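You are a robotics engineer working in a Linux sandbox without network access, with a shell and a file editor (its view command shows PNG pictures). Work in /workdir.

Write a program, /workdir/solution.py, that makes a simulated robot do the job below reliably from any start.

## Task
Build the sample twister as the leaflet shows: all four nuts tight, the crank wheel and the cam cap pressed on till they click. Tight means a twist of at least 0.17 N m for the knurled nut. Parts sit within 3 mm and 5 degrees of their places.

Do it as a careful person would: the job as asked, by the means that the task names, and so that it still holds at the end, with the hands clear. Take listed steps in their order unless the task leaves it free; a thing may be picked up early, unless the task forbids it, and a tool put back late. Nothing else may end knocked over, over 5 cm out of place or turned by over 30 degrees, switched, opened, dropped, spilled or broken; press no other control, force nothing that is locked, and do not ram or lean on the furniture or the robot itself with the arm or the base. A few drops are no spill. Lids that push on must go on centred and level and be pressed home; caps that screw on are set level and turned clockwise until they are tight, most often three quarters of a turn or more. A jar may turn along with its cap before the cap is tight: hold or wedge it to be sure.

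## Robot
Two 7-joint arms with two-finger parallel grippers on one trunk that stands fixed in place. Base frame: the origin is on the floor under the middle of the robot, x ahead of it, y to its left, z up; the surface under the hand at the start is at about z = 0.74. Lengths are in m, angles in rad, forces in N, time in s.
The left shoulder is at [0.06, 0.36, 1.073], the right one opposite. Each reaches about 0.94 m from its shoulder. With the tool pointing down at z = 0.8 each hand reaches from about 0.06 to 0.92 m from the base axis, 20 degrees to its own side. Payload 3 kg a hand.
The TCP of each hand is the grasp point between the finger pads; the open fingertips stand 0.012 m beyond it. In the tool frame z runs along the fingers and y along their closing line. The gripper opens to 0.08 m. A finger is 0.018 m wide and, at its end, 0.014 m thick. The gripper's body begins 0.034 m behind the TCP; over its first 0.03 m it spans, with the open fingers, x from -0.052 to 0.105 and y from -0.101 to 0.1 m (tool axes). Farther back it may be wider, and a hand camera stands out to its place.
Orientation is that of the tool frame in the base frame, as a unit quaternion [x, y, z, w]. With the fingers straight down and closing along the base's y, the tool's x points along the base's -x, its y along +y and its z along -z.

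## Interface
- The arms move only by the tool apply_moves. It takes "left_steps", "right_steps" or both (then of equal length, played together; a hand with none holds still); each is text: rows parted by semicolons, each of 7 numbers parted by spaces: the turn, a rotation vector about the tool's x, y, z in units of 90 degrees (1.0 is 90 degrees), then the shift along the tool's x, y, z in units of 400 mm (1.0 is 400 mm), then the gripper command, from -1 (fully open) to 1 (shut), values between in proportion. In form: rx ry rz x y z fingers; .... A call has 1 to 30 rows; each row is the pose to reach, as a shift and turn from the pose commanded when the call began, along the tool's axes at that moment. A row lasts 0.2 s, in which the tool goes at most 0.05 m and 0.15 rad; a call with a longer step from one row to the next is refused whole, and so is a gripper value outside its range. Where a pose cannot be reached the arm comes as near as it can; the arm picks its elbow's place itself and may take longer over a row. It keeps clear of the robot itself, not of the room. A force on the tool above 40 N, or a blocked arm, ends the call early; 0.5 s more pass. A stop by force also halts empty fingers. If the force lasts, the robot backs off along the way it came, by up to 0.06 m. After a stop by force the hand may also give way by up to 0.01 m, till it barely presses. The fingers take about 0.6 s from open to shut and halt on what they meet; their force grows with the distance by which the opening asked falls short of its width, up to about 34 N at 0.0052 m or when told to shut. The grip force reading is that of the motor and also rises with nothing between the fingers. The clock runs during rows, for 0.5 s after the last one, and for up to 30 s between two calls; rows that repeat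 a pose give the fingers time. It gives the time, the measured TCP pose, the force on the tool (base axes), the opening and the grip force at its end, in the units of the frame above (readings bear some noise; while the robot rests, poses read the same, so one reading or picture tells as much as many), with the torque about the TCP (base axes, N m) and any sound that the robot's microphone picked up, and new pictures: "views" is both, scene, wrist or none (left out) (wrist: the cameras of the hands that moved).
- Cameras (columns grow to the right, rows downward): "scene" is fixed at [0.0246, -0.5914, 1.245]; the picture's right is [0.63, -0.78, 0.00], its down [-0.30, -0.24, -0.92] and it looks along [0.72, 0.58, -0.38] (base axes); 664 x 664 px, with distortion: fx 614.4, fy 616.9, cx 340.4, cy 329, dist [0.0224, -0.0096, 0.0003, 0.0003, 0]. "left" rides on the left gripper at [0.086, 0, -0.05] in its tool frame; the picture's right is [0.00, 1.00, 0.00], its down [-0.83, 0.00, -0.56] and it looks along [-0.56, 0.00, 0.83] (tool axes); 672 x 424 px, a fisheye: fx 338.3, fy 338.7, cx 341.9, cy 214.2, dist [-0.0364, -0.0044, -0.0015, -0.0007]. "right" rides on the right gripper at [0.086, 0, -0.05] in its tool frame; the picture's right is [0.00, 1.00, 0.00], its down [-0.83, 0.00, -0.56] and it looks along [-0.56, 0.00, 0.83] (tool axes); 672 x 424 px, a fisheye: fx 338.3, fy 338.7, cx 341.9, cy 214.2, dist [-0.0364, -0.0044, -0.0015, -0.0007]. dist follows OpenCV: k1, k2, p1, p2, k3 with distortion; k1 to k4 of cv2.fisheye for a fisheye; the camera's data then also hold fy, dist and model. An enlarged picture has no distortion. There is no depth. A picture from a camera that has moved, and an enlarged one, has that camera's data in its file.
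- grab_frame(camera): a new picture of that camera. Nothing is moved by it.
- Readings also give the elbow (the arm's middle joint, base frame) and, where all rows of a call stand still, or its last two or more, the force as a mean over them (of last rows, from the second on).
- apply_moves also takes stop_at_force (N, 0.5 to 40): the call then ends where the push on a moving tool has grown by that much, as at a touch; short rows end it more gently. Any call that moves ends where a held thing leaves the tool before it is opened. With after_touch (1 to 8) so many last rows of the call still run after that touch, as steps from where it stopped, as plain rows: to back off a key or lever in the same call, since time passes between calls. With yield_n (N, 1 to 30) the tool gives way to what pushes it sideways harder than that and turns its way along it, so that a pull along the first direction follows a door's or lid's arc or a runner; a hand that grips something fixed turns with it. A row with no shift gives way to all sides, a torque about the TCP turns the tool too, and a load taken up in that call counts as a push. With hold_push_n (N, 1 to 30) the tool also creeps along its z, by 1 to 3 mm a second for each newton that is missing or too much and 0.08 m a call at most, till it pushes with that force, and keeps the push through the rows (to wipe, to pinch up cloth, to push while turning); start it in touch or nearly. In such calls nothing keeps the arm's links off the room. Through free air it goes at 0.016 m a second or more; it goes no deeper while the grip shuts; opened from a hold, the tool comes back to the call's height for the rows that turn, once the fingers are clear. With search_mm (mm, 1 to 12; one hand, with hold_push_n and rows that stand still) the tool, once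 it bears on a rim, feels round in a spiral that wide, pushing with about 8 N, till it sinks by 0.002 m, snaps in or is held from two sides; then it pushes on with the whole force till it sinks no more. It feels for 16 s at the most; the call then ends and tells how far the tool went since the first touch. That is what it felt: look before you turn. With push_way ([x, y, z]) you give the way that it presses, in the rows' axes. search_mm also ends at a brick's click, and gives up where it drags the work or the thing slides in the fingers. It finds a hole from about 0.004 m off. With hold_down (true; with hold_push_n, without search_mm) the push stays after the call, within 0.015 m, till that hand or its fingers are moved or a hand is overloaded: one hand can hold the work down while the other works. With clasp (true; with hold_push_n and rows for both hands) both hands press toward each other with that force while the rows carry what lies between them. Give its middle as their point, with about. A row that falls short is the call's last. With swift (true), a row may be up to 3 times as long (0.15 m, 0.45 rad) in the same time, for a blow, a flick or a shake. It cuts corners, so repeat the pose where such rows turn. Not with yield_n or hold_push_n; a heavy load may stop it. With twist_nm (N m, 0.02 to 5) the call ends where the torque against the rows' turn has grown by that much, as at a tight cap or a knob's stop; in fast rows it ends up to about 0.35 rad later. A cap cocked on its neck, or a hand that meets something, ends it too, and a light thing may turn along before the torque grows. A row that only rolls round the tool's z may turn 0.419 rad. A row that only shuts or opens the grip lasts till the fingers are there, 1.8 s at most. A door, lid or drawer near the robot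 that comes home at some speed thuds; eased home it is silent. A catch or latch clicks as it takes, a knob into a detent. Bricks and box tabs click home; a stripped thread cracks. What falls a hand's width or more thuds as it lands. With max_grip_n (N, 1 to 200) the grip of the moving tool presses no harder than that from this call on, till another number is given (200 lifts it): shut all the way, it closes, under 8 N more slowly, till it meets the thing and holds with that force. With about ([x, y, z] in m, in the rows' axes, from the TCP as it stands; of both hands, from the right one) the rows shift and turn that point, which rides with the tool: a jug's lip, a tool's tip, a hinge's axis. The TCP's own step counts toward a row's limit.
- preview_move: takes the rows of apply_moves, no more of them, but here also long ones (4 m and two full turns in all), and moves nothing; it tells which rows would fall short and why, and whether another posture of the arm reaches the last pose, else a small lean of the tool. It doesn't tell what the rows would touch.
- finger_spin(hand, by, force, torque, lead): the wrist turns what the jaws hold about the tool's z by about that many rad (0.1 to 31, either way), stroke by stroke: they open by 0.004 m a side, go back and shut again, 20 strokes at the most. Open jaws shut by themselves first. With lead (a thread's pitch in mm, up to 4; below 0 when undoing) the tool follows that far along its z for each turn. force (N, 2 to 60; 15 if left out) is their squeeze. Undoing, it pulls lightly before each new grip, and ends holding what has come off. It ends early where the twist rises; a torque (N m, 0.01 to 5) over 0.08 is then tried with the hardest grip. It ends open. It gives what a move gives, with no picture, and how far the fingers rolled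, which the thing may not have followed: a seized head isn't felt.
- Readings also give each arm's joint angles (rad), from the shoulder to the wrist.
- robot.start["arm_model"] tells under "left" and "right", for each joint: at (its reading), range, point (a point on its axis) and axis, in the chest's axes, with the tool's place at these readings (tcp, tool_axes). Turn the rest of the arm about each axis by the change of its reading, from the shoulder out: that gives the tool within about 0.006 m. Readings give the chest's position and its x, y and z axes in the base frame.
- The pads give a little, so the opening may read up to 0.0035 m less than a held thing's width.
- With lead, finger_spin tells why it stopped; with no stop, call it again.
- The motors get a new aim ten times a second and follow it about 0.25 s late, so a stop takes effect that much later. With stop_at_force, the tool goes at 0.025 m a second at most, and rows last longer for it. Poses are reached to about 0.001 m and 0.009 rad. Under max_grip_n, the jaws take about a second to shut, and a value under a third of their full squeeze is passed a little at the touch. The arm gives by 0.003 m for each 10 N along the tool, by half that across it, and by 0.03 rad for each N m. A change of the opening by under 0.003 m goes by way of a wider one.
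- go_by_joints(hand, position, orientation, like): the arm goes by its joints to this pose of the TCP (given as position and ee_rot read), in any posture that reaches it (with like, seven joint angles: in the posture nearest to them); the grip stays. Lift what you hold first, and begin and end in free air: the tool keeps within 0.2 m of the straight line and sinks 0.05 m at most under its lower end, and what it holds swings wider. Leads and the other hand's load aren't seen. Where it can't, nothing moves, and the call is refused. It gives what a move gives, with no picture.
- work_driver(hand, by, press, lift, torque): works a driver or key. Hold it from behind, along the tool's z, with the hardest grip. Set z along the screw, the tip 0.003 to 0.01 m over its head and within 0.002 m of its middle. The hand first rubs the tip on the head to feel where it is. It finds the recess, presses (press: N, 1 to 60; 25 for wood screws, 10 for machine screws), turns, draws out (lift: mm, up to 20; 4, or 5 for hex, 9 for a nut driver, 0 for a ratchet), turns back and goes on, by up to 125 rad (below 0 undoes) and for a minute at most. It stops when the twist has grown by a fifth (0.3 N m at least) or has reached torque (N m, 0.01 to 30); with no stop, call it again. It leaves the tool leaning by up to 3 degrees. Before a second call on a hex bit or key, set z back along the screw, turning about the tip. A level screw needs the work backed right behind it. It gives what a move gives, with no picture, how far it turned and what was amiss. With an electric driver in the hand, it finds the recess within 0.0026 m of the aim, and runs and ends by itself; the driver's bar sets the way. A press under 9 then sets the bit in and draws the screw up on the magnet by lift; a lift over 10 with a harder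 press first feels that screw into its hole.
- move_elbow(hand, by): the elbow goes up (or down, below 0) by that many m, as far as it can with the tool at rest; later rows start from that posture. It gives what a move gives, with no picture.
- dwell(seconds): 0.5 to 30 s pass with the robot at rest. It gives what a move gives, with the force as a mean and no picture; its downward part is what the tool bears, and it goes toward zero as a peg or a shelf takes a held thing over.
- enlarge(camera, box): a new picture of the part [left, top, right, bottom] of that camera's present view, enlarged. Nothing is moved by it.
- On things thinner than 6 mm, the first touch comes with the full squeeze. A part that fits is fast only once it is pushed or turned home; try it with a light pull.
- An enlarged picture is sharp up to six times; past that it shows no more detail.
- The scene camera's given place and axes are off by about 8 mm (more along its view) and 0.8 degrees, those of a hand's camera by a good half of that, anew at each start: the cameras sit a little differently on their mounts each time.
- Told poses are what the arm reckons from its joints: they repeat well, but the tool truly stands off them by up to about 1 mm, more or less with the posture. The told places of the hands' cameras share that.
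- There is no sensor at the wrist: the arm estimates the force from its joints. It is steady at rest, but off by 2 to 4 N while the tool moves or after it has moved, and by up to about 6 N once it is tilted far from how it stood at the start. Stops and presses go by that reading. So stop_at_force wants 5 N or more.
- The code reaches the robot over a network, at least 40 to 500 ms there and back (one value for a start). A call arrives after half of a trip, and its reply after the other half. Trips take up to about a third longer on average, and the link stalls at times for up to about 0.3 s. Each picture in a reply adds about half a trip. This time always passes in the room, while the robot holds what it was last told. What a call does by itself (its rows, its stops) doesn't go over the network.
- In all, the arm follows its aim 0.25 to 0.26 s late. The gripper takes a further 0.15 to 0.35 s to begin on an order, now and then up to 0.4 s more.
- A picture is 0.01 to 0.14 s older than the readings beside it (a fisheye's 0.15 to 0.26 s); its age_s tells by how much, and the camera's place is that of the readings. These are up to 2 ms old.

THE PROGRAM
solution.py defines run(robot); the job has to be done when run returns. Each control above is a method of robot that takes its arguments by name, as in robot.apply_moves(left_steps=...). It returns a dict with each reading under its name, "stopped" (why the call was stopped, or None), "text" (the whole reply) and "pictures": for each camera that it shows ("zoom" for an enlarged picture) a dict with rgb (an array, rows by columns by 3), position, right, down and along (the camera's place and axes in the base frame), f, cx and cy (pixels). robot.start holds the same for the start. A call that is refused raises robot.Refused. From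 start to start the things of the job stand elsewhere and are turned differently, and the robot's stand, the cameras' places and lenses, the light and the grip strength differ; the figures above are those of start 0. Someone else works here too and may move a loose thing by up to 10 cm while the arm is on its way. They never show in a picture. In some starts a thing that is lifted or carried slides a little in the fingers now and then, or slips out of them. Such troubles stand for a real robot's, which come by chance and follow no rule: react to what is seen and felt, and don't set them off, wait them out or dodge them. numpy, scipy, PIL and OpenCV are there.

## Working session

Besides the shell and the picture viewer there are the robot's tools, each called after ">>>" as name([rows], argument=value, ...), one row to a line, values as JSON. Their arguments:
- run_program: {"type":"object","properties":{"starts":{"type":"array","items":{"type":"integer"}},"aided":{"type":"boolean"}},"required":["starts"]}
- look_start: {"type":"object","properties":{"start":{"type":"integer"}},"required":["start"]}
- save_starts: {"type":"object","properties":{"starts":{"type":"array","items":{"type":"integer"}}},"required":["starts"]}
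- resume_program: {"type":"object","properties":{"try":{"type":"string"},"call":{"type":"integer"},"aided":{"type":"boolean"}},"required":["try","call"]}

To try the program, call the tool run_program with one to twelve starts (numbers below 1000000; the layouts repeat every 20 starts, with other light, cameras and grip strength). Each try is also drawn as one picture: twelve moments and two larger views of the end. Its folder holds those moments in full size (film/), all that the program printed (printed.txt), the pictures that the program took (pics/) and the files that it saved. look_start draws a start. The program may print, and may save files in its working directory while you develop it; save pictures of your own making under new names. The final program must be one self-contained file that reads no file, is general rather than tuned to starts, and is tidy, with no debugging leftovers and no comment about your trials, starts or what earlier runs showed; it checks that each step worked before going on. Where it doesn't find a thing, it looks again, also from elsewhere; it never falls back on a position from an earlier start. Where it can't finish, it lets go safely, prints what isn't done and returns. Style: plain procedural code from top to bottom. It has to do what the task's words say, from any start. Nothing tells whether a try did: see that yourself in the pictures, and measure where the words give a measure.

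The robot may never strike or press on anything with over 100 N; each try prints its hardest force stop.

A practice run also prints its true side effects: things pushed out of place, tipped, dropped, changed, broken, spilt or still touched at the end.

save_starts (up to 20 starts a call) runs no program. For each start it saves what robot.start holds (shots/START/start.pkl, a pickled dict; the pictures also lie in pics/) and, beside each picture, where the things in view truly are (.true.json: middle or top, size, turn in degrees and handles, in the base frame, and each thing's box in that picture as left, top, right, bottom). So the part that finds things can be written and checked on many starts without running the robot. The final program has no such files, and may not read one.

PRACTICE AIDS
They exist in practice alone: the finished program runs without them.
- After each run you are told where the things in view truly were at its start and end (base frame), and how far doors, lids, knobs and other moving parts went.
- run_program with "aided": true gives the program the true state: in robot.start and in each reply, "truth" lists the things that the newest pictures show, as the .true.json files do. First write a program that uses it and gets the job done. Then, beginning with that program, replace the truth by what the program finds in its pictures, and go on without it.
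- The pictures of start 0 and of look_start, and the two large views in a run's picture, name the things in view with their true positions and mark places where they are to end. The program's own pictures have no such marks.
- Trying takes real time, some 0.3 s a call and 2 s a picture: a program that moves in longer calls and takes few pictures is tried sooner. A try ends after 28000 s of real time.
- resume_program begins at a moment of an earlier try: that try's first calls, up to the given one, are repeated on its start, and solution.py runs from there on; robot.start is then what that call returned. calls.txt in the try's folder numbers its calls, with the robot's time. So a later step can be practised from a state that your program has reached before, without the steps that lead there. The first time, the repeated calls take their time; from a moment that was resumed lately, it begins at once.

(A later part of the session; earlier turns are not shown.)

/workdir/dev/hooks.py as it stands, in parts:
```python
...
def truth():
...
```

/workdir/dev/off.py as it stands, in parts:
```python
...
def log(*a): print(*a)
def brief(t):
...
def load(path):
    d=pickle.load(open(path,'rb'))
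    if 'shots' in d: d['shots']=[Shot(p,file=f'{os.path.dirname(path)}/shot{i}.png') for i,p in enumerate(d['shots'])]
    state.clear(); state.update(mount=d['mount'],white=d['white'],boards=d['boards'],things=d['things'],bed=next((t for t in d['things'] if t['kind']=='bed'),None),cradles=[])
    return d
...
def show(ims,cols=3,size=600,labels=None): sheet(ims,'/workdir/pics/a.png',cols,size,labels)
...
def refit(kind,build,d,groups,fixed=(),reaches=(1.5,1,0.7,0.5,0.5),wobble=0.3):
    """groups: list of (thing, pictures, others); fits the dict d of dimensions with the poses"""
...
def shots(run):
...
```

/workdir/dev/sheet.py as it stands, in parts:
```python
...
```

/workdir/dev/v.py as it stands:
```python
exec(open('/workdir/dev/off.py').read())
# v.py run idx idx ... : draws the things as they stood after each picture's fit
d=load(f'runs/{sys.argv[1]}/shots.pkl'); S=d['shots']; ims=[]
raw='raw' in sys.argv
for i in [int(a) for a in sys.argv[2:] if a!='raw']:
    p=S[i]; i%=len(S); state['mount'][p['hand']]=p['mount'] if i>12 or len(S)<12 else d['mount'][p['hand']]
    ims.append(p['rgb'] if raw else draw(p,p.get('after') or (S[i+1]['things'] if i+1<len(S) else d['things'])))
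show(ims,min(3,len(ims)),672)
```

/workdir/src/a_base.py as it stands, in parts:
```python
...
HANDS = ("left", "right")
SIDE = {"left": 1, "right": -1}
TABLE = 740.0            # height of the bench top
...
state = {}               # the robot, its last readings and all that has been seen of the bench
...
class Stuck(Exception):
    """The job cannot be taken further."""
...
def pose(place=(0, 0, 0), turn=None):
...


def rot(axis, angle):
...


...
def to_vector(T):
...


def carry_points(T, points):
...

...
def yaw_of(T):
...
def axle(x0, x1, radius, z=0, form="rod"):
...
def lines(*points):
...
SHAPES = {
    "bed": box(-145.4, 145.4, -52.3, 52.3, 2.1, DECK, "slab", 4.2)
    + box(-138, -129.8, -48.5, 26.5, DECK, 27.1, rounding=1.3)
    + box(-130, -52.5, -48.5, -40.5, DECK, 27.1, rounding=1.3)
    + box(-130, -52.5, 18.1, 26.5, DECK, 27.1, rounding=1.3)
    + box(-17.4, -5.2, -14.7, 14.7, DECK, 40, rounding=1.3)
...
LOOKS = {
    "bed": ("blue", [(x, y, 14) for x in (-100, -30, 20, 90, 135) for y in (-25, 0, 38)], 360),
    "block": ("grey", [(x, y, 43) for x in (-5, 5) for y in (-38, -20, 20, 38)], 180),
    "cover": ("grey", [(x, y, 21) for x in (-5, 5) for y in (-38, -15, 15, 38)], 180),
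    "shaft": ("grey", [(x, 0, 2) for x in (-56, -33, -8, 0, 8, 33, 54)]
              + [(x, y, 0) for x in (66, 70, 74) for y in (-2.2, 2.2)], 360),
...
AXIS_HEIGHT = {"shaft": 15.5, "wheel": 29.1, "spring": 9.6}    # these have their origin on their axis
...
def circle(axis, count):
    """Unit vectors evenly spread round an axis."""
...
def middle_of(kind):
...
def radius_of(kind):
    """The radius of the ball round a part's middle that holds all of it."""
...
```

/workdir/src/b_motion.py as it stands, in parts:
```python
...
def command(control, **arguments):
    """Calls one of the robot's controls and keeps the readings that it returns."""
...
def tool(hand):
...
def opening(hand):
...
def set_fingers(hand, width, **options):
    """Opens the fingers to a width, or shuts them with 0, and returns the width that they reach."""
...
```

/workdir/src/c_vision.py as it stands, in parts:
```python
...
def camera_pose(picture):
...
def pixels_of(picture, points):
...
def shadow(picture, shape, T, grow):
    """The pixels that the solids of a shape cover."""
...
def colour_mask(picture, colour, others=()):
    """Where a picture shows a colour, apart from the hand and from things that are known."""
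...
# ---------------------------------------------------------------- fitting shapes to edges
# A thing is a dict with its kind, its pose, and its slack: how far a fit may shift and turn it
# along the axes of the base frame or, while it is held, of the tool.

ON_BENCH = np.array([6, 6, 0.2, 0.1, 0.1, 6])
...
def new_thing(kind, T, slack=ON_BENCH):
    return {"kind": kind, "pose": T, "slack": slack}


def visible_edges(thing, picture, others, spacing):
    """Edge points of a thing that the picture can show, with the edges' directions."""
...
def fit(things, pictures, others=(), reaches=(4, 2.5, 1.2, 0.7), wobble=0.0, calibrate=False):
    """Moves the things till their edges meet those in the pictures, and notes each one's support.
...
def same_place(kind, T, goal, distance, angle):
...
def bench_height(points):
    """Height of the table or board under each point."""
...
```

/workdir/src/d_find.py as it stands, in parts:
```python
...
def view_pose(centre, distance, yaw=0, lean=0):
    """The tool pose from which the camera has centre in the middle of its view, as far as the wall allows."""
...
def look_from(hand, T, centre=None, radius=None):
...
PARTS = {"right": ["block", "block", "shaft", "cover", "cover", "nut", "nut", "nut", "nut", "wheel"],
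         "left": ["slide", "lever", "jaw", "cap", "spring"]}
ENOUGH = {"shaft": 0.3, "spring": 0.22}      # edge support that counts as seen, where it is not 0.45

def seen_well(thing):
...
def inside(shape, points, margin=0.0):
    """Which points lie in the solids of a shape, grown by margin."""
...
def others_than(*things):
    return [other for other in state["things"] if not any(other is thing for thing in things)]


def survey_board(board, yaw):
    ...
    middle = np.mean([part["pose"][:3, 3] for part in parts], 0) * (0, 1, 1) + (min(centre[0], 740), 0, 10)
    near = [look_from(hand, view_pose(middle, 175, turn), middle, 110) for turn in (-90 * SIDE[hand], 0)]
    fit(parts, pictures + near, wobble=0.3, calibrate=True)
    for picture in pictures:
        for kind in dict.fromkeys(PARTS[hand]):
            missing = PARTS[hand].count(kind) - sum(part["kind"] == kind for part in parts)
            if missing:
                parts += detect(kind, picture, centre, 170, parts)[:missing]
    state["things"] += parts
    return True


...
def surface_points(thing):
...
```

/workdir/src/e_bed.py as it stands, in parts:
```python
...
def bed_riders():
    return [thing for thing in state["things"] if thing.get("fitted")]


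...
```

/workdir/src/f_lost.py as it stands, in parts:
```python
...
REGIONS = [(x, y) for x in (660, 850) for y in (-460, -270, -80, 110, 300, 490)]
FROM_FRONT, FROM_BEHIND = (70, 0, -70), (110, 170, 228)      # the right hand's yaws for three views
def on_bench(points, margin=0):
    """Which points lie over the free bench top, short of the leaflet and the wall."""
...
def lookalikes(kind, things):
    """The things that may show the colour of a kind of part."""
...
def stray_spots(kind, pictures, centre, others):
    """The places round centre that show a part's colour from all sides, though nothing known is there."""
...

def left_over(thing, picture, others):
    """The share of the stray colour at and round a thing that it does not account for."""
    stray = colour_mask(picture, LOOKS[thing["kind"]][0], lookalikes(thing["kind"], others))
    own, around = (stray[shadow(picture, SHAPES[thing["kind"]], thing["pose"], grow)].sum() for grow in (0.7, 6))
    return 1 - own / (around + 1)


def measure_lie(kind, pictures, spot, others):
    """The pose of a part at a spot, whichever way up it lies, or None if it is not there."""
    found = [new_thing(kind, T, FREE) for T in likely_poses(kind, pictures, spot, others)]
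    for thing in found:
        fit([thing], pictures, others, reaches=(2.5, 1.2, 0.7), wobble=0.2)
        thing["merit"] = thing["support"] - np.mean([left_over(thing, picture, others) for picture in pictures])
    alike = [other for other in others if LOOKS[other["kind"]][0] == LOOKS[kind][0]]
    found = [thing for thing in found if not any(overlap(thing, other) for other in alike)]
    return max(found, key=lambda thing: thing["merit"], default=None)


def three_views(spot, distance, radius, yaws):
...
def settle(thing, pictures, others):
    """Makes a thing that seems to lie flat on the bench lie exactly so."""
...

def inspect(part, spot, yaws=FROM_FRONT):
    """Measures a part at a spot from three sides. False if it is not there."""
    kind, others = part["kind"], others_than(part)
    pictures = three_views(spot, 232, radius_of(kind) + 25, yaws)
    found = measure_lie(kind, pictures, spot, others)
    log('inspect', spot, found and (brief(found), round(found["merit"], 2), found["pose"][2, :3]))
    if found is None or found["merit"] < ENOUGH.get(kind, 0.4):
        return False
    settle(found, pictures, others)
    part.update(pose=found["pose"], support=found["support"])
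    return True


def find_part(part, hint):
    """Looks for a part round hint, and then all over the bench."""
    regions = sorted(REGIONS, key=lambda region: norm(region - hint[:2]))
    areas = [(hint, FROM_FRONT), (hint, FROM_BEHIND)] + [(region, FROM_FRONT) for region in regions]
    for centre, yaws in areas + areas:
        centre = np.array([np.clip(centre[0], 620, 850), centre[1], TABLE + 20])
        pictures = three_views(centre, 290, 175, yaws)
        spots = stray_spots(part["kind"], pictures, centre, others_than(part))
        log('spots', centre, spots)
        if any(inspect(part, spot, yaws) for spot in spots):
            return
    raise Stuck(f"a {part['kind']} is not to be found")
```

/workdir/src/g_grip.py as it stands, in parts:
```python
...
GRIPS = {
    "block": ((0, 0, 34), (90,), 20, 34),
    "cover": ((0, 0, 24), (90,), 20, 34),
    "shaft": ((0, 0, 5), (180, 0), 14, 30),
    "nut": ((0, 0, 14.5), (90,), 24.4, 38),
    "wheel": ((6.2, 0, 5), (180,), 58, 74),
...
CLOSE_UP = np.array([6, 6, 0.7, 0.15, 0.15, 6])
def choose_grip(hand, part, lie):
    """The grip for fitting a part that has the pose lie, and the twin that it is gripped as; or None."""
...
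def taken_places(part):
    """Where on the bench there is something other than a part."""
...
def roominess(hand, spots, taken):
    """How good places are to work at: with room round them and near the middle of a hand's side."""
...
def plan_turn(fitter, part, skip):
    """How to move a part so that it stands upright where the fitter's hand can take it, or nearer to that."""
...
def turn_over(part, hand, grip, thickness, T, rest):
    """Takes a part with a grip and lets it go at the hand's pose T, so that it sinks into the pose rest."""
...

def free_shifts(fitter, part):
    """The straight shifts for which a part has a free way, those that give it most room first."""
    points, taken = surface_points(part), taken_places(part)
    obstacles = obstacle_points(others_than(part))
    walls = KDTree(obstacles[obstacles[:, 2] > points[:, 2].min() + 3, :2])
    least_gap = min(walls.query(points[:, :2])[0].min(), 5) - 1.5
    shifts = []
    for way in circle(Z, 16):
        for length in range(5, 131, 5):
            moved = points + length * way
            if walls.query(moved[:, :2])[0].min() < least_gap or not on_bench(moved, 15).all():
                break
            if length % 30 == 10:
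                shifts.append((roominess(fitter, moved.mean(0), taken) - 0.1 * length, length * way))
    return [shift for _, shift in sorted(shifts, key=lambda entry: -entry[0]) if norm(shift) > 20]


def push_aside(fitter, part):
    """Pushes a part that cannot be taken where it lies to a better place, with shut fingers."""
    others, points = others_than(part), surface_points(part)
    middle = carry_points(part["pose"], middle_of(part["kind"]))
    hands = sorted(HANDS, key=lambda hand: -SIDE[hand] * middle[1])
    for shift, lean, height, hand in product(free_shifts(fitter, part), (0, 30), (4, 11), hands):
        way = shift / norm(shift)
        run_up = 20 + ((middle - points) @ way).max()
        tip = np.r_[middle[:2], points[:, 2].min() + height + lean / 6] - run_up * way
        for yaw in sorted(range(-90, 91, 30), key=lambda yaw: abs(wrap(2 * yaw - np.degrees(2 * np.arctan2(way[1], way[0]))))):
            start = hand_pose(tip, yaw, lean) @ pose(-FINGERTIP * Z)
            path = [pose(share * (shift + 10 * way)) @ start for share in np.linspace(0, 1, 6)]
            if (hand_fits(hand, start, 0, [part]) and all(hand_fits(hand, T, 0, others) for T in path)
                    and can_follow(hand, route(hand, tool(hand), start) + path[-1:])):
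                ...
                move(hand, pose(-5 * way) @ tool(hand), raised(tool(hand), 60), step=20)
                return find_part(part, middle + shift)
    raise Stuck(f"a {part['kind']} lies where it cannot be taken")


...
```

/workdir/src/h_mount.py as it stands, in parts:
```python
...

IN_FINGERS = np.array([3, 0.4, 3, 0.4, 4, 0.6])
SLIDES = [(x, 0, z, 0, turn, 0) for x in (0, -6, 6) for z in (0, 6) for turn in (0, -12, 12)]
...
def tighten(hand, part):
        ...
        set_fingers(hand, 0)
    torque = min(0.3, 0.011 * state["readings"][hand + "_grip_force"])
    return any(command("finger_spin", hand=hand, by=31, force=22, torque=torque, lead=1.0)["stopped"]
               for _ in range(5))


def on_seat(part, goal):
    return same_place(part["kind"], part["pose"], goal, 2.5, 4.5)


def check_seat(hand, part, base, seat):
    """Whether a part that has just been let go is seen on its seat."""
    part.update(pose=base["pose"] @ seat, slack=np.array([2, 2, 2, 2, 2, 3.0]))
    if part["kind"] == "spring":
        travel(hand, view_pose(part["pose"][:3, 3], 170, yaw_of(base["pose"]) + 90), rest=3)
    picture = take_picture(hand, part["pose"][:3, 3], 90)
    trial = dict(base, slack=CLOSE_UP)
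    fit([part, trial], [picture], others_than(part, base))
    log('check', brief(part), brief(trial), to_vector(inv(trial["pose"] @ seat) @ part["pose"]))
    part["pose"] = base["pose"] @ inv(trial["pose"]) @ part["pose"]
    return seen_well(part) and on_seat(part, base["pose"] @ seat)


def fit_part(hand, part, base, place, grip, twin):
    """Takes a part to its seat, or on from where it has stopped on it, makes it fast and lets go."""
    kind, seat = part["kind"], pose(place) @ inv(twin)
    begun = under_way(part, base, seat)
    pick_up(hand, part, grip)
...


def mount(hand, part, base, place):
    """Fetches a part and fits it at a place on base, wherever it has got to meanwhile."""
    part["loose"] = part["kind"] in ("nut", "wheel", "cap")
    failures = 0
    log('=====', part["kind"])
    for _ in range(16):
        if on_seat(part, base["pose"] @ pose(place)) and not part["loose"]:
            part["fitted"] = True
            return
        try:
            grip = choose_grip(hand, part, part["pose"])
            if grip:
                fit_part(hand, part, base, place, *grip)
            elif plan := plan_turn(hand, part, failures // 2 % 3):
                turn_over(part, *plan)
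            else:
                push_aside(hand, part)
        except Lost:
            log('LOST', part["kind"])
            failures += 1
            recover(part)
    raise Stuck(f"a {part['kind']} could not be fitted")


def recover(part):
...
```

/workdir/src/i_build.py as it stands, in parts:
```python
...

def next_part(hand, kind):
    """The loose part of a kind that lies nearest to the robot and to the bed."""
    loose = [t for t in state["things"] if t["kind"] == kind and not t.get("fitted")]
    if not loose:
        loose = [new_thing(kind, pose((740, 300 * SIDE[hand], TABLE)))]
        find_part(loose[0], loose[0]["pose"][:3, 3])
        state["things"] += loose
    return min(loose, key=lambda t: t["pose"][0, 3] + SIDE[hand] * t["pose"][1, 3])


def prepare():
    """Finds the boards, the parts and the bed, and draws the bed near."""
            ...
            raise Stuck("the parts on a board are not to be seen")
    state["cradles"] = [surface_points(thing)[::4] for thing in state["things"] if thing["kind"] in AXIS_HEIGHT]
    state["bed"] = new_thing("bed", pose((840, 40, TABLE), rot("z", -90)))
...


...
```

View /workdir/pics/a.png

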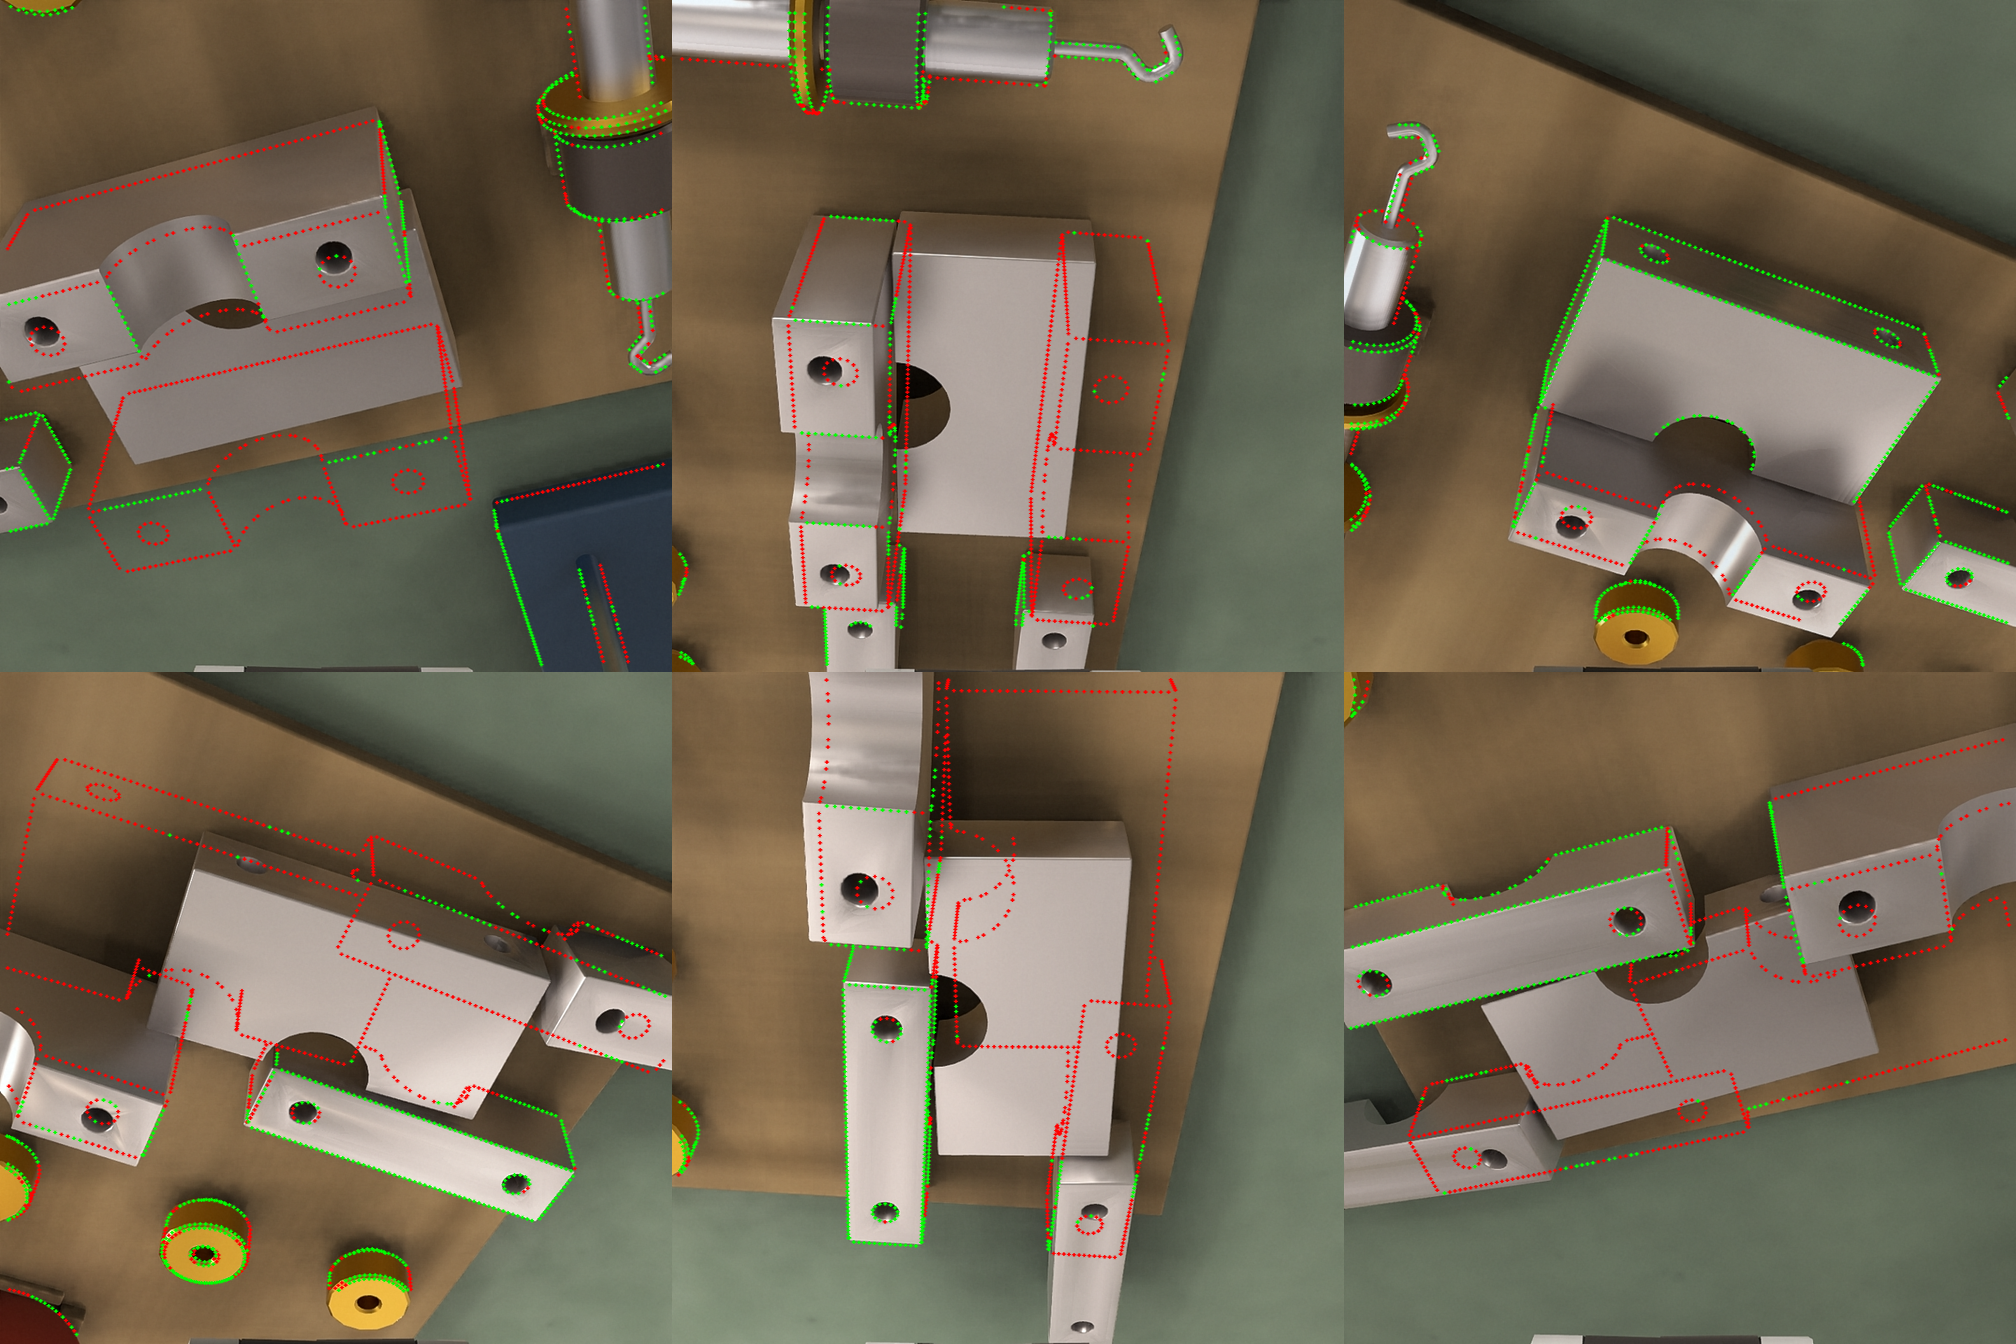

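```bash
cd /workdir && grep -B1 "check spring\|check jaw\|check lever\|check cap" runs/020_start1/log.txt | cut -c1-100; grep -h "check" runs/020_*/log.txt | sed 's/.*check \([a-z]*\)([^|]*|\([0-9.]*\)).*/\1 \2/' | sort | awk '{a[$1]=a[$1]" "$2} END{for(k in a)print k,substr(a[k],1,60)}'; python3 dev/v.py 020_start1 $(grep -B1 "check spring\|check jaw\|check lever" runs/020_start1/log.txt | grep picture | awk '{print $4}')
```

```text
[284 t=1166] picture 51 left
[284 t=1166] check spring(653.3,76.5,766.8,87.5|0.27) bed(650.2,41.7,741.3,-92.5|0.69) [-0.92 -1.59 
--
[301 t=1194] picture 54 left
[301 t=1194] check jaw(647.0,133.1,793.9,87.1|0.46) slide(643.1,133.6,756.6,-92.9|0.86) [-0.15  0.31
--
[318 t=1224] picture 57 left
[318 t=1224] check lever(624.9,134.2,796.0,-93.4|0.78) slide(642.7,133.7,757.0,-92.9|0.77) [ 0.28  0
--
[336 t=1253] picture 60 left
[336 t=1253] check cap(625.8,134.2,809.3,12.0|0.69) slide(642.9,133.2,756.5,-92.8|0.73) [ 1.06  0.11
cap  0.66 0.69 0.70 0.73 0.77 0.78 0.79
wheel  0.71 0.71 0.72 0.74 0.75 0.75 0.80
shaft  0.60 0.66 0.66 0.67 0.68 0.69 0.70
nut  0.58 0.66 0.68 0.69 0.69 0.69 0.69 0.71 0.72 0.72 0.73 0.73
block  0.90 0.92 0.93 0.94 0.94 0.94 0.94 0.94 0.94 0.94 0.94 0.94
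jaw  0.46 0.48 0.59 0.63 0.71 0.79 0.80
spring  0.27 0.39 0.39 0.39 0.39 0.40 0.40
lever  0.78 0.78 0.79 0.82 0.83 0.83 0.84
cover  0.63 0.76 0.77 0.89 0.89 0.90 0.90 0.91 0.91 0.91 0.92 0.92
slide  0.82 0.84 0.89 0.90 0.90 0.91 0.91
```

View /workdir/pics/a.png

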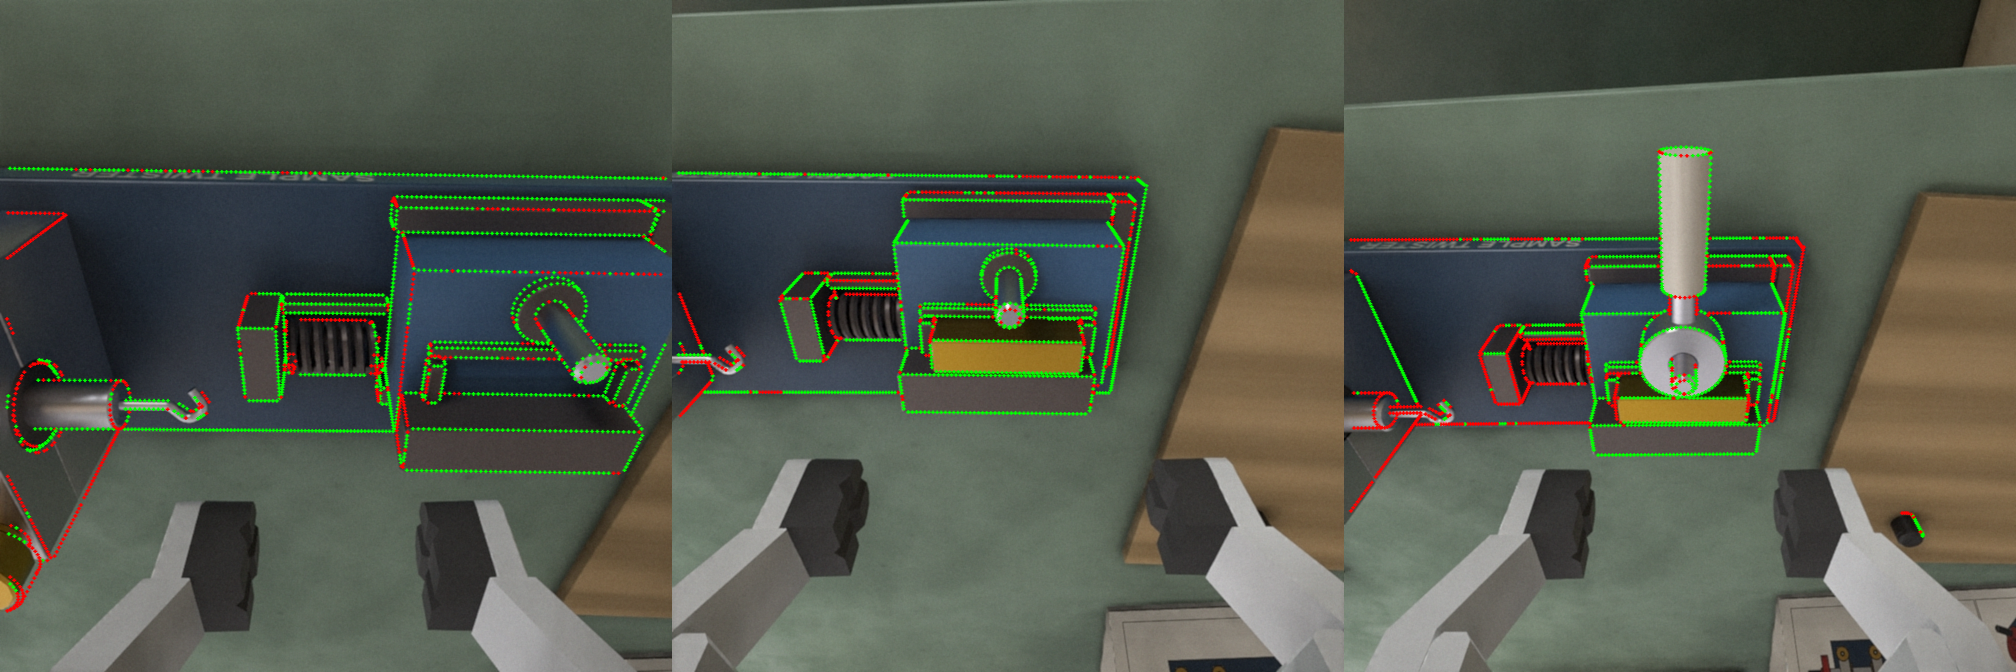

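```bash
cd /workdir && cat > dev/t6.py <<'E'
exec(open('/workdir/dev/off.py').read())
def coil_gap(kind,scale): return 0
def hel(R,x,p,ph=0):
    t=np.radians(np.arange(-1260,1261,30))
    return lines(*np.c_[x+p*t/2/np.pi,-R*np.sin(t+ph),R*np.cos(t+ph)])
def core(r): return axle(-14,14,r,form='cage')
RODS=('rod','tube')
_hidden=hidden
def hidden(shape,points,eye,skin=0.25): return _hidden([('tube',a,b,r) if f=='cage' else (f,a,b,r) for f,a,b,r in shape],points,eye,skin)
def diamond(d): return core(d['R']-0.2)+hel(d['O'],0,d['p'])+hel(d['R'],d['w'],d['p'])+hel(d['R'],-d['w'],d['p'])
def square(d): return core(d['O']-1.2)+hel(d['O'],d['w'],d['p'])+hel(d['O'],-d['w'],d['p'])
def pics(run):
    d=load(f'runs/{run}/shots.pkl'); S=d['shots']; L=open(f'runs/{run}/log.txt').read().split('\n'); out={}
    for i,l in enumerate(L):
        for k in ('close','sight','check'):
            if f'] {k} spring' in l and k not in out:
                j=int([m for m in L[:i] if '] picture' in m][-1].split()[3]); p=S[j]
                T=p.get('after') or S[j+1]['things']; 
                if k=='close': T=S[j+1]['things']
                sp=dict([t for t in T if t['kind']=='spring'][0])
                if k=='close':
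                    v=[float(x) for x in l.split('(')[1].split('|')[0].split(',')]; sp=new_thing('spring',pose(v[:3],rot('z',v[3])),CLOSE_UP)
                out[k]=(sp,p,[t for t in T if t['kind']!='spring'])
    return out
if __name__=='__main__':
    P=pics('020_start1'); ims=[]
    for build,d in ((diamond,dict(p=4.54,O=9.6,R=8.2,w=1.4)),(square,dict(p=4.54,O=9.4,w=1.2))):
        SHAPES['spring']=build(d); G=[]
        for k,(sp,p,oth) in P.items():
            c=[dict(sp,pose=sp['pose']@pose((x,0,0))) for x in np.arange(-4.5,4.6,1.5)]
            for t in c: fit([t],[p],oth,reaches=(1.2,.7,.7))
            print(k,[(round(to_vector(inv(sp['pose'])@t['pose'])[0],1),round(t['support'],2)) for t in c])
            G.append((max(c,key=lambda t:t['support']),[p],oth))
        refit('spring',build,d,G,reaches=(.7,.5,.5))
        for t,(p,),oth in G:
            c=pixels_of(p,t['pose'][:3,3]); r=int(24*p['f']/norm(camera_pose(p)[:3,3]-t['pose'][:3,3]))
            im=cv2.resize(cv2.getRectSubPix(np.ascontiguousarray(p['rgb']),(2*r,2*r),tuple(float(v) for v in c)),(600,600),interpolation=cv2.INTER_CUBIC)
            im=(255*(im/255)**0.6).astype(np.uint8)
            for u in pixels_of(p,carry_points(t['pose'],visible_edges(t,p,oth,1.5)[0])): cv2.circle(im,tuple(int(v) for v in (u-c)*300/r+300),2,(0,255,0),-1)
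            ims.append(im)
    show(ims,3,500)
E
python3 dev/t6.py 2>&1 | sed 's/np.float64//g'
```

```text
close [((-5.3), 0.51), ((-2.8), 0.48), ((-1.0), 0.54), ((-0.6), 0.57), ((1.8), 0.52), ((3.4), 0.52), ((3.9), 0.58)]
sight [((-4.3), 0.59), ((-3.9), 0.6), ((-3.0), 0.59), ((3.4), 0.64), ((1.5), 0.62), ((-0.8), 0.64), ((5.0), 0.58)]
check [((-4.5), 0.38), ((-2.8), 0.33), ((-1.1), 0.34), ((0.1), 0.45), ((1.8), 0.29), ((3.1), 0.39), ((4.6), 0.37)]
spring {'p': 4.51, 'O': 9.5, 'R': 8.26, 'w': 1.39} [0.59, 0.64, 0.4]
close [((-4.0), 0.47), ((-2.9), 0.44), ((-1.8), 0.49), ((0.5), 0.5), ((1.3), 0.53), ((2.2), 0.52), ((4.7), 0.49)]
sight [((-4.7), 0.58), ((-3.7), 0.52), ((-1.5), 0.59), ((0.9), 0.66), ((0.8), 0.64), ((3.8), 0.61), ((5.1), 0.59)]
check [((-4.5), 0.38), ((-2.5), 0.43), ((-2.2), 0.3), ((0.1), 0.47), ((2.1), 0.44), ((2.4), 0.37), ((4.8), 0.37)]
spring {'p': 4.51, 'O': 9.2, 'w': 1.42} [0.51, 0.63, 0.46]
```

View /workdir/pics/a.png

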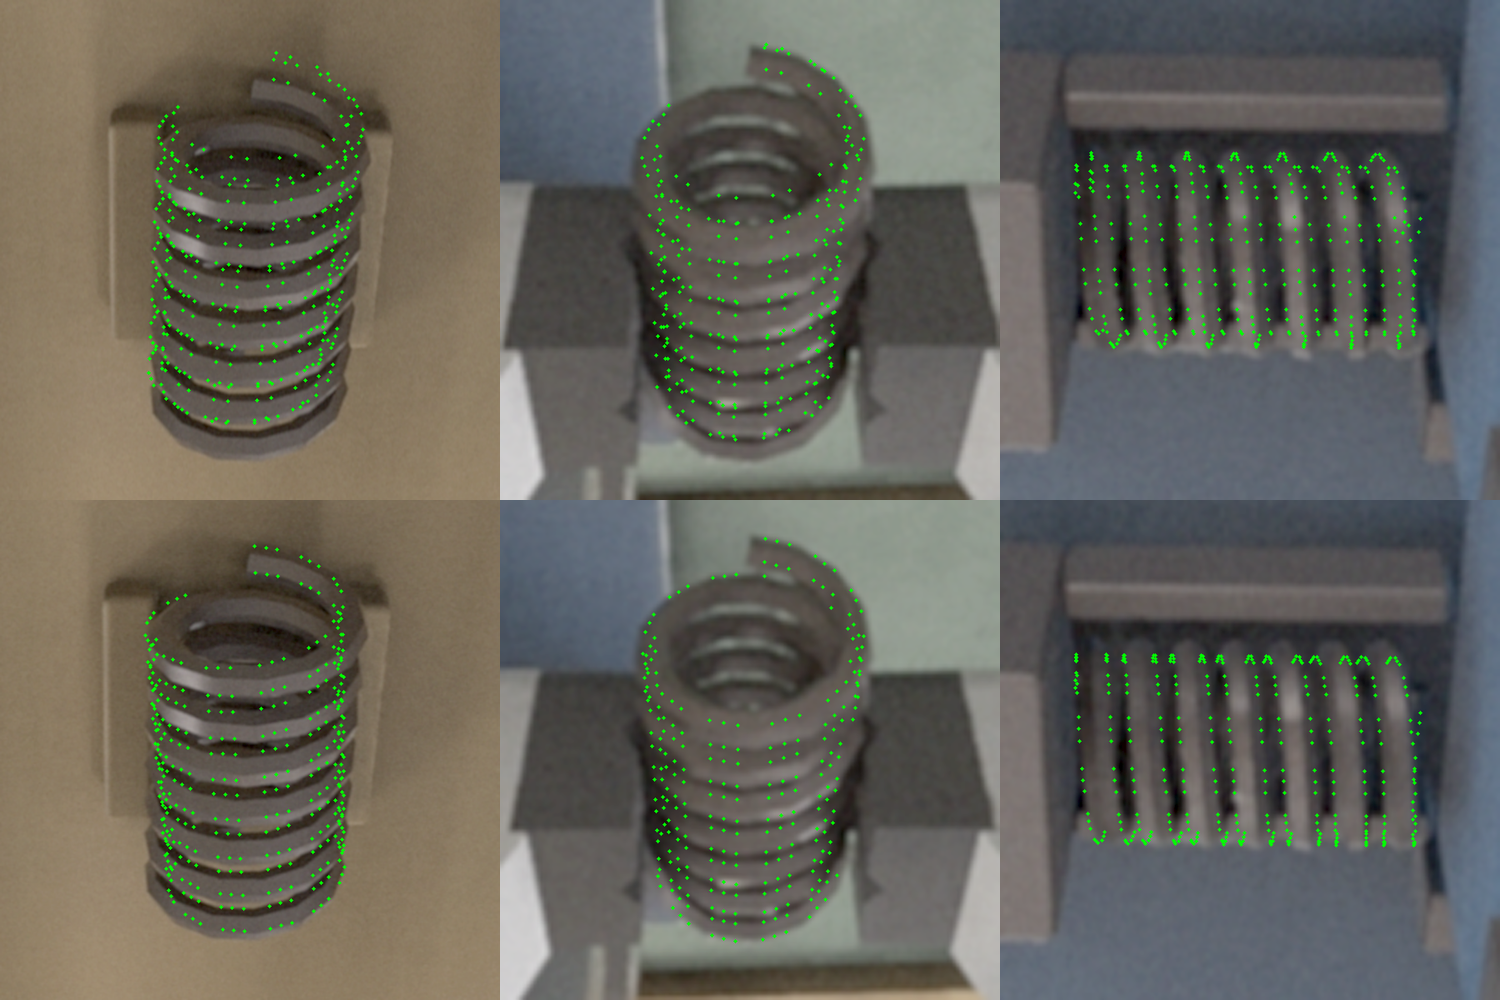

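```bash
cd /workdir && python3 - <<'E'
def sub(f,a,b):
    s=open(f).read(); assert s.count(a)==1,(f,a,s.count(a)); open(f,'w').write(s.replace(a,b))
sub('src/b_motion.py','< 709','< 715')
sub('src/c_vision.py','return {"kind": kind, "pose": T, "slack": slack}','return {"kind": kind, "pose": T, "slack": slack, "fitted": False, "astray": False}')
sub('src/c_vision.py','''# A thing is a dict with its kind, its pose, and its slack: how far a fit may shift and turn it
# along the axes of the base frame or, while it is held, of the tool.''','''# A thing is a dict with its kind, its pose, and its slack: how far a fit may shift and turn it
# along the axes of the base frame or, while it is held, of the tool. It is astray while its pose
# is only a hint at where to look for it.''')
sub('src/d_find.py','''    return [other for other in state["things"] if not any(other is thing for thing in things)]
''','''    return [other for other in state["things"] if not other["astray"] and not any(other is t for t in things)]


def loose_parts():
    return [thing for thing in others_than(state["bed"]) if not thing["fitted"]]
''')
sub('src/d_find.py','''    state["things"] += parts
    return True
''','''    for kind in PARTS[hand]:
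        if sum(part["kind"] == kind for part in parts) < PARTS[hand].count(kind):
            parts.append(dict(new_thing(kind, board["pose"]), astray=True))
    state["things"] += parts
    return True
''')
sub('src/d_find.py','ENOUGH = {"shaft": 0.3, "spring": 0.22} ','ENOUGH = {"shaft": 0.3, "spring": 0.22, "jaw": 0.38} ')
sub('src/e_bed.py','if thing.get("fitted")]','if thing["fitted"]]')
s=open('src/f_lost.py').read()
s=s[:s.index('def inspect')]+'''def inspect(part, spot, yaws=FROM_FRONT):
    """Measures a part at a spot from three sides. False if it is not there."""
    kind, others = part["kind"], others_than(part)
    pictures = three_views(spot, 232, radius_of(kind) + 25, yaws)
    found = measure_lie(kind, pictures, spot, others)
    log('inspect', kind, spot, found and (brief(found), round(float(found["merit"]), 2), found["pose"][2, :3]))
    if found is None or found["merit"] < ENOUGH.get(kind, 0.45):
        return False
    settle(found, pictures, others)
    part.update(pose=found["pose"], support=found["support"], astray=False)
    return True


def review(pictures, centre):
    """Follows the loose parts round centre, which may have been knocked. Gives those that have gone."""
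    near = [thing for thing in loose_parts() if norm((thing["pose"][:3, 3] - centre)[:2]) < 130]
    for thing in near:
        trial = dict(thing, slack=ON_BENCH)
        fit([trial], pictures, others_than(thing), wobble=0.2)
        log('review', brief(thing), brief(trial)) if trial['support'] < 0.55 else 0
        thing.update({"pose": trial["pose"]} if seen_well(trial) else {"astray": True})
    return [thing for thing in near if thing["astray"]]


def find_part(part):
    """Looks for a part round its last place, and then all over the bench."""
    hint = part["pose"][:3, 3]
    regions = sorted(REGIONS, key=lambda region: norm(region - hint[:2]))
    areas = [(hint, FROM_FRONT), (hint, FROM_BEHIND)] + [(region, FROM_FRONT) for region in regions]
    part["astray"] = True
    for centre, yaws in areas + areas:
        centre = np.array([np.clip(centre[0], 620, 850), centre[1], TABLE + 20])
        pictures = three_views(centre, 290, 175, yaws)
        sought = [part] + review(pictures, centre)
        for thing in sought + sought[:-1]:
            for spot in stray_spots(thing["kind"], pictures, centre, others_than()) if thing["astray"] else ():
                if inspect(thing, spot, yaws):
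                    break
        if not part["astray"]:
            return
    raise Stuck(f"a {part['kind']} is not to be found")


def recover(part):
    """Opens the hand that has lost a part, and finds the part again."""
    for hand in HANDS:
        if state["gripped"][hand]:
            part["pose"] = tool(hand)
        if state["fingers"][hand] == 0:
            set_fingers(hand, opening(hand) + 10 * (opening(hand) > 2))
    part.pop("held", None)
    find_part(part)
'''
open('src/f_lost.py','w').write(s)
sub('src/f_lost.py','''def left_over(thing, picture, others):
    """The share of the stray colour at and round a thing that it does not account for."""
    stray = colour_mask(picture, LOOKS[thing["kind"]][0], lookalikes(thing["kind"], others))
    own, around = (stray[shadow(picture, SHAPES[thing["kind"]], thing["pose"], grow)].sum() for grow in (0.7, 6))
    return 1 - own / (around + 1)
''','''def misfit(thing, picture, others):
    """The share of the stray colour round a thing that is left over, and of the thing that shows bare bench."""
    stray = colour_mask(picture, LOOKS[thing["kind"]][0], lookalikes(thing["kind"], others))
    core, own, around = (shadow(picture, SHAPES[thing["kind"]], thing["pose"], grow) for grow in (-1, 0.7, 6))
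    return 1 - stray[own].sum() / (stray[around].sum() + 1) + 2 * colour_mask(picture, "green")[core].sum() / (core.sum() + 1)
''')
sub('src/f_lost.py','np.mean([left_over(thing','np.mean([misfit(thing')
s=open('src/g_grip.py').read()
a=s.index('def free_shifts'); b=s.index('def push_aside')
s=s[:a]+'''def clashes(thing, others):
    """How many points of a thing lie in others or in the boards, and points of the others in it."""
    points = surface_points(thing)
    return (points[:, 2] < bench_height(points) - 3).sum() + sum(
        inside(SHAPES[a["kind"]], carry_points(inv(a["pose"]), surface_points(b)), -1).sum()
        for other in others for a, b in ((thing, other), (other, thing)))


def free_shifts(fitter, part):
    """The straight shifts for which a part has a free way, those that give it most room first."""
    others, taken, shifts = others_than(part), taken_places(part), []
    allowed = clashes(part, others) + 2
    for way in circle(Z, 16):
        for length in range(5, 131, 5):
            moved = dict(part, pose=pose(length * way) @ part["pose"])
            if clashes(moved, others) > allowed or not on_bench(surface_points(moved), 15).all():
                break
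            if length in (35, 65, 95, 125):
                middle = carry_points(moved["pose"], middle_of(part["kind"]))
                shifts.append((roominess(fitter, middle, taken) - 0.1 * length, (length - 5) * way))
    return [shift for _, shift in sorted(shifts, key=lambda entry: -entry[0])]


'''+s[b:]
s=s.replace('''                return find_part(part, middle + shift)
    raise Stuck(f"a {part['kind']} lies where it cannot be taken")
''','''                part["pose"] = pose(shift) @ part["pose"]
                find_part(part)
                return True
    return False


def clear_neighbour(fitter, part, distance):
    """Takes away the nearest loose part within a distance of a part. Tells whether there was one to take."""
    surface = KDTree(surface_points(part))
    gaps = [(surface.query(surface_points(other))[0].min(), other) for other in loose_parts()
            if other is not part and other["kind"] not in AXIS_HEIGHT]
    for gap, other in sorted(gaps, key=lambda entry: entry[0]):
        if gap < distance and (plan := plan_turn(fitter, other, 0)):
            try:
                turn_over(other, *plan)
            except Lost:
                recover(other)
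            return True
    return False
''').replace('"""Pushes a part that cannot be taken where it lies to a better place, with shut fingers."""','"""Pushes a part to a place with more room, with shut fingers. Tells whether there was a way to."""')
open('src/g_grip.py','w').write(s)
s=open('src/h_mount.py').read()
s=s[:s.index('def mount')]+'''def mount(hand, part, base, place):
    """Fetches a part and fits it at a place on base, wherever it has got to meanwhile."""
    part["loose"] = part["kind"] in ("nut", "wheel", "cap")
    failures = 0
    log('=====', part["kind"])
    if part["astray"]:
        find_part(part)
    for _ in range(20):
        if on_seat(part, base["pose"] @ pose(place)) and not part["loose"]:
            part["fitted"] = True
            return
        try:
            if grip := choose_grip(hand, part, part["pose"]):
                fit_part(hand, part, base, place, *grip)
            elif plan := plan_turn(hand, part, failures // 2 % 3):
                turn_over(part, *plan)
            elif not (clear_neighbour(hand, part, 35) or push_aside(hand, part) or clear_neighbour(hand, part, 110)):
                raise Stuck(f"a {part['kind']} lies where it cannot be taken")
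        except Lost:
            log('LOST', part["kind"])
            failures += 1
            recover(part)
    raise Stuck(f"a {part['kind']} could not be fitted")
'''
a=s.index('def on_seat'); b=s.index('def fit_part')
s=s[:a]+'''def on_seat(part, goal):
    return same_place(part["kind"], part["pose"], goal, 3, 5)


def check_seat(hand, part, base, seat):
    """Whether a part that has just been let go is seen on its seat, from there or else from other sides."""
    centre = carry_points(base["pose"] @ seat, middle_of(part["kind"]))
    views = [view_pose(centre, 180, yaw_of(base["pose"]) + turn) for turn in (90, 135, 45)]
    for view in views if part["kind"] == "spring" else [tool(hand)] + views:
        picture = look_from(hand, view, centre, 90)
        part.update(pose=base["pose"] @ seat, slack=np.array([2, 2, 2, 2, 2, 3.0]))
        trial = dict(base, slack=CLOSE_UP)
        fit([part, trial], [picture], others_than(part, base))
        log('check', brief(part), brief(trial), to_vector(inv(trial["pose"] @ seat) @ part["pose"]))
        part["pose"] = base["pose"] @ inv(trial["pose"]) @ part["pose"]
        if seen_well(part) and on_seat(part, base["pose"] @ seat):
            return True
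    return False


'''+s[b:]
s=s.replace('''    torque = min(0.3, 0.011 * state["readings"][hand + "_grip_force"])
    return any(command("finger_spin", hand=hand, by=31, force=22, torque=torque, lead=1.0)["stopped"]
               for _ in range(5))
''','''    torque = min(NUT_TORQUE, 0.011 * state["readings"][hand + "_grip_force"])      # what the pads surely bear
    for _ in range(5):
        if command("finger_spin", hand=hand, by=31, force=22, torque=torque, lead=1.0)["stopped"]:
            log('nut before top-up', [(t['centre'], t['yaw']) for t in truth() if 'nut' in t['name'] and t['centre'][2] > 0.8][:4])
            command("finger_spin", hand=hand, by=1.0, force=60, torque=NUT_TORQUE, lead=1.0)
            log('nut after top-up', [(t['centre'], t['yaw']) for t in truth() if 'nut' in t['name'] and t['centre'][2] > 0.8][:4])
            return True
    return False
''').replace('''IN_FINGERS = np''','''NUT_TORQUE = 0.3         # N m
IN_FINGERS = np''').replace('}\n\n\nNUT_TORQUE','}\nNUT_TORQUE')
open('src/h_mount.py','w').write(s)
s=open('src/i_build.py').read()
a=s.index('def next_part'); b=s.index('def prepare')
s=s[:a]+'''def next_part(hand, kind):
    """The loose part of a kind that lies nearest to the robot and to the bed."""
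    return min((t for t in state["things"] if t["kind"] == kind and not t["fitted"]),
               key=lambda t: (t["astray"], t["pose"][0, 3] + SIDE[hand] * t["pose"][1, 3]))


'''+s[b:]
s=s.replace('for thing in state["things"] if thing["kind"] in AXIS_HEIGHT]','for thing in others_than() if thing["kind"] in AXIS_HEIGHT]')
open('src/i_build.py','w').write(s)
sub('dev/off.py',"    state.clear(); state.update(mount","    for t in d['things']+[t for p in d.get('shots',[]) for t in p['things']]: t.setdefault('astray',False); t.setdefault('fitted',False)\n    state.clear(); state.update(mount")
E
cat > dev/t4.py <<'E'
exec(open('/workdir/dev/off.py').read())
for run in sys.argv[1:]:
    d=load(f'runs/{run}/shots.pkl'); S=d['shots']
    TH=S[12]['things']; state['things']=TH; state['bed']=[t for t in d['things'] if t['kind']=='bed'][0]; seen=set(); TH=[t for t in TH if t['kind']!='bed']
    for t in TH:
        h='right' if t['kind'] in PARTS['right'] else 'left'
        pics=[p for p in S[2:12] if p['hand']==h][:3]; oth=[o for o in TH if o is not t]
        tr=dict(t,slack=ON_BENCH); fit([tr],pics,oth,wobble=0.2); print(t['kind'],'review',round(tr['support'],2),end=' | ')
        if t['kind'] not in seen:
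          seen.add(t['kind']); mid=carry_points(t['pose'],middle_of(t['kind']))
          for k in [t['kind']]+[k for k in GRIPS if k!=t['kind'] and LOOKS[k][0]==LOOKS[t['kind']][0] or (k,t['kind'])==('cap','cover')]:
            f=measure_lie(k,pics,mid+(3,3,0),oth)
            print(k,f and (round(f['support'],2),round(float(f['merit']),2)),end=' ')
        print()
E
(timeout 500 python3 -u dev/t4.py 020_start13 > /tmp/a.txt 2>&1 & timeout 500 python3 -u dev/t4.py 020_start1 > /tmp/b.txt 2>&1; wait); cat /tmp/a.txt /tmp/b.txt | cut -c1-160
```

```text
slide review 0.76 | slide (0.76, 0.75) 
lever review 0.75 | lever (0.74, 0.73) block (0.12, 0.05) cover (0.21, 0.18) shaft (0.13, 0.07) 
jaw review 0.58 | jaw (0.58, 0.57) nut (0.22, -0.07) 
cap review 0.8 | cap (0.81, 0.8) spring (0.29, 0.29) 
spring review 0.53 | spring (0.54, 0.49) cap (0.45, 0.15) 
block review 0.85 | block (0.85, 0.84) cover (0.72, 0.62) shaft (0.19, -0.04) lever (0.33, 0.04) 
block review 0.84 | 
cover review 0.83 | cover (0.83, 0.82) block (0.27, 0.05) shaft (0.15, -0.05) lever (0.27, 0.02) cap (0.06, -0.47) 
cover review 0.67 | 
nut review 0.8 | nut (0.8, 0.8) jaw (0.24, 0.03) 
nut review 0.82 | 
nut review 0.78 | 
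nut review 0.78 | 
shaft review 0.56 | shaft (0.57, 0.56) block (0.26, 0.12) cover (0.34, 0.12) lever (0.37, 0.19) 
wheel review 0.8 | wheel (0.79, 0.79) 
slide review 0.72 | slide (0.72, 0.71) 
lever review 0.72 | lever (0.71, 0.7) block (0.15, 0.11) cover (0.27, 0.23) shaft (0.14, 0.07) 
jaw review 0.74 | jaw (0.53, 0.35) nut (0.26, -0.02) 
cap review 0.78 | cap (0.79, 0.78) spring (0.48, 0.44) 
spring review 0.53 | spring (0.5, 0.45) cap (0.39, 0.09) 
block review 0.81 | block (0.81, 0.8) cover (0.67, 0.57) shaft (0.19, -0.02) lever (0.29, 0.01) 
block review 0.84 | 
cover review 0.8 | cover (0.8, 0.78) block (0.28, 0.07) shaft (0.14, -0.06) lever (0.31, 0.05) cap (0.28, -0.18) 
cover review 0.72 | 
nut review 0.82 | nut (0.79, 0.78) jaw (0.3, 0.16) 
nut review 0.8 | 
nut review 0.81 | 
nut review 0.79 | 
shaft review 0.55 | shaft (0.54, 0.53) block (0.29, 0.15) cover (0.28, 0.12) lever (0.37, 0.19) 
wheel review 0.78 | wheel (0.78, 0.78) 
```

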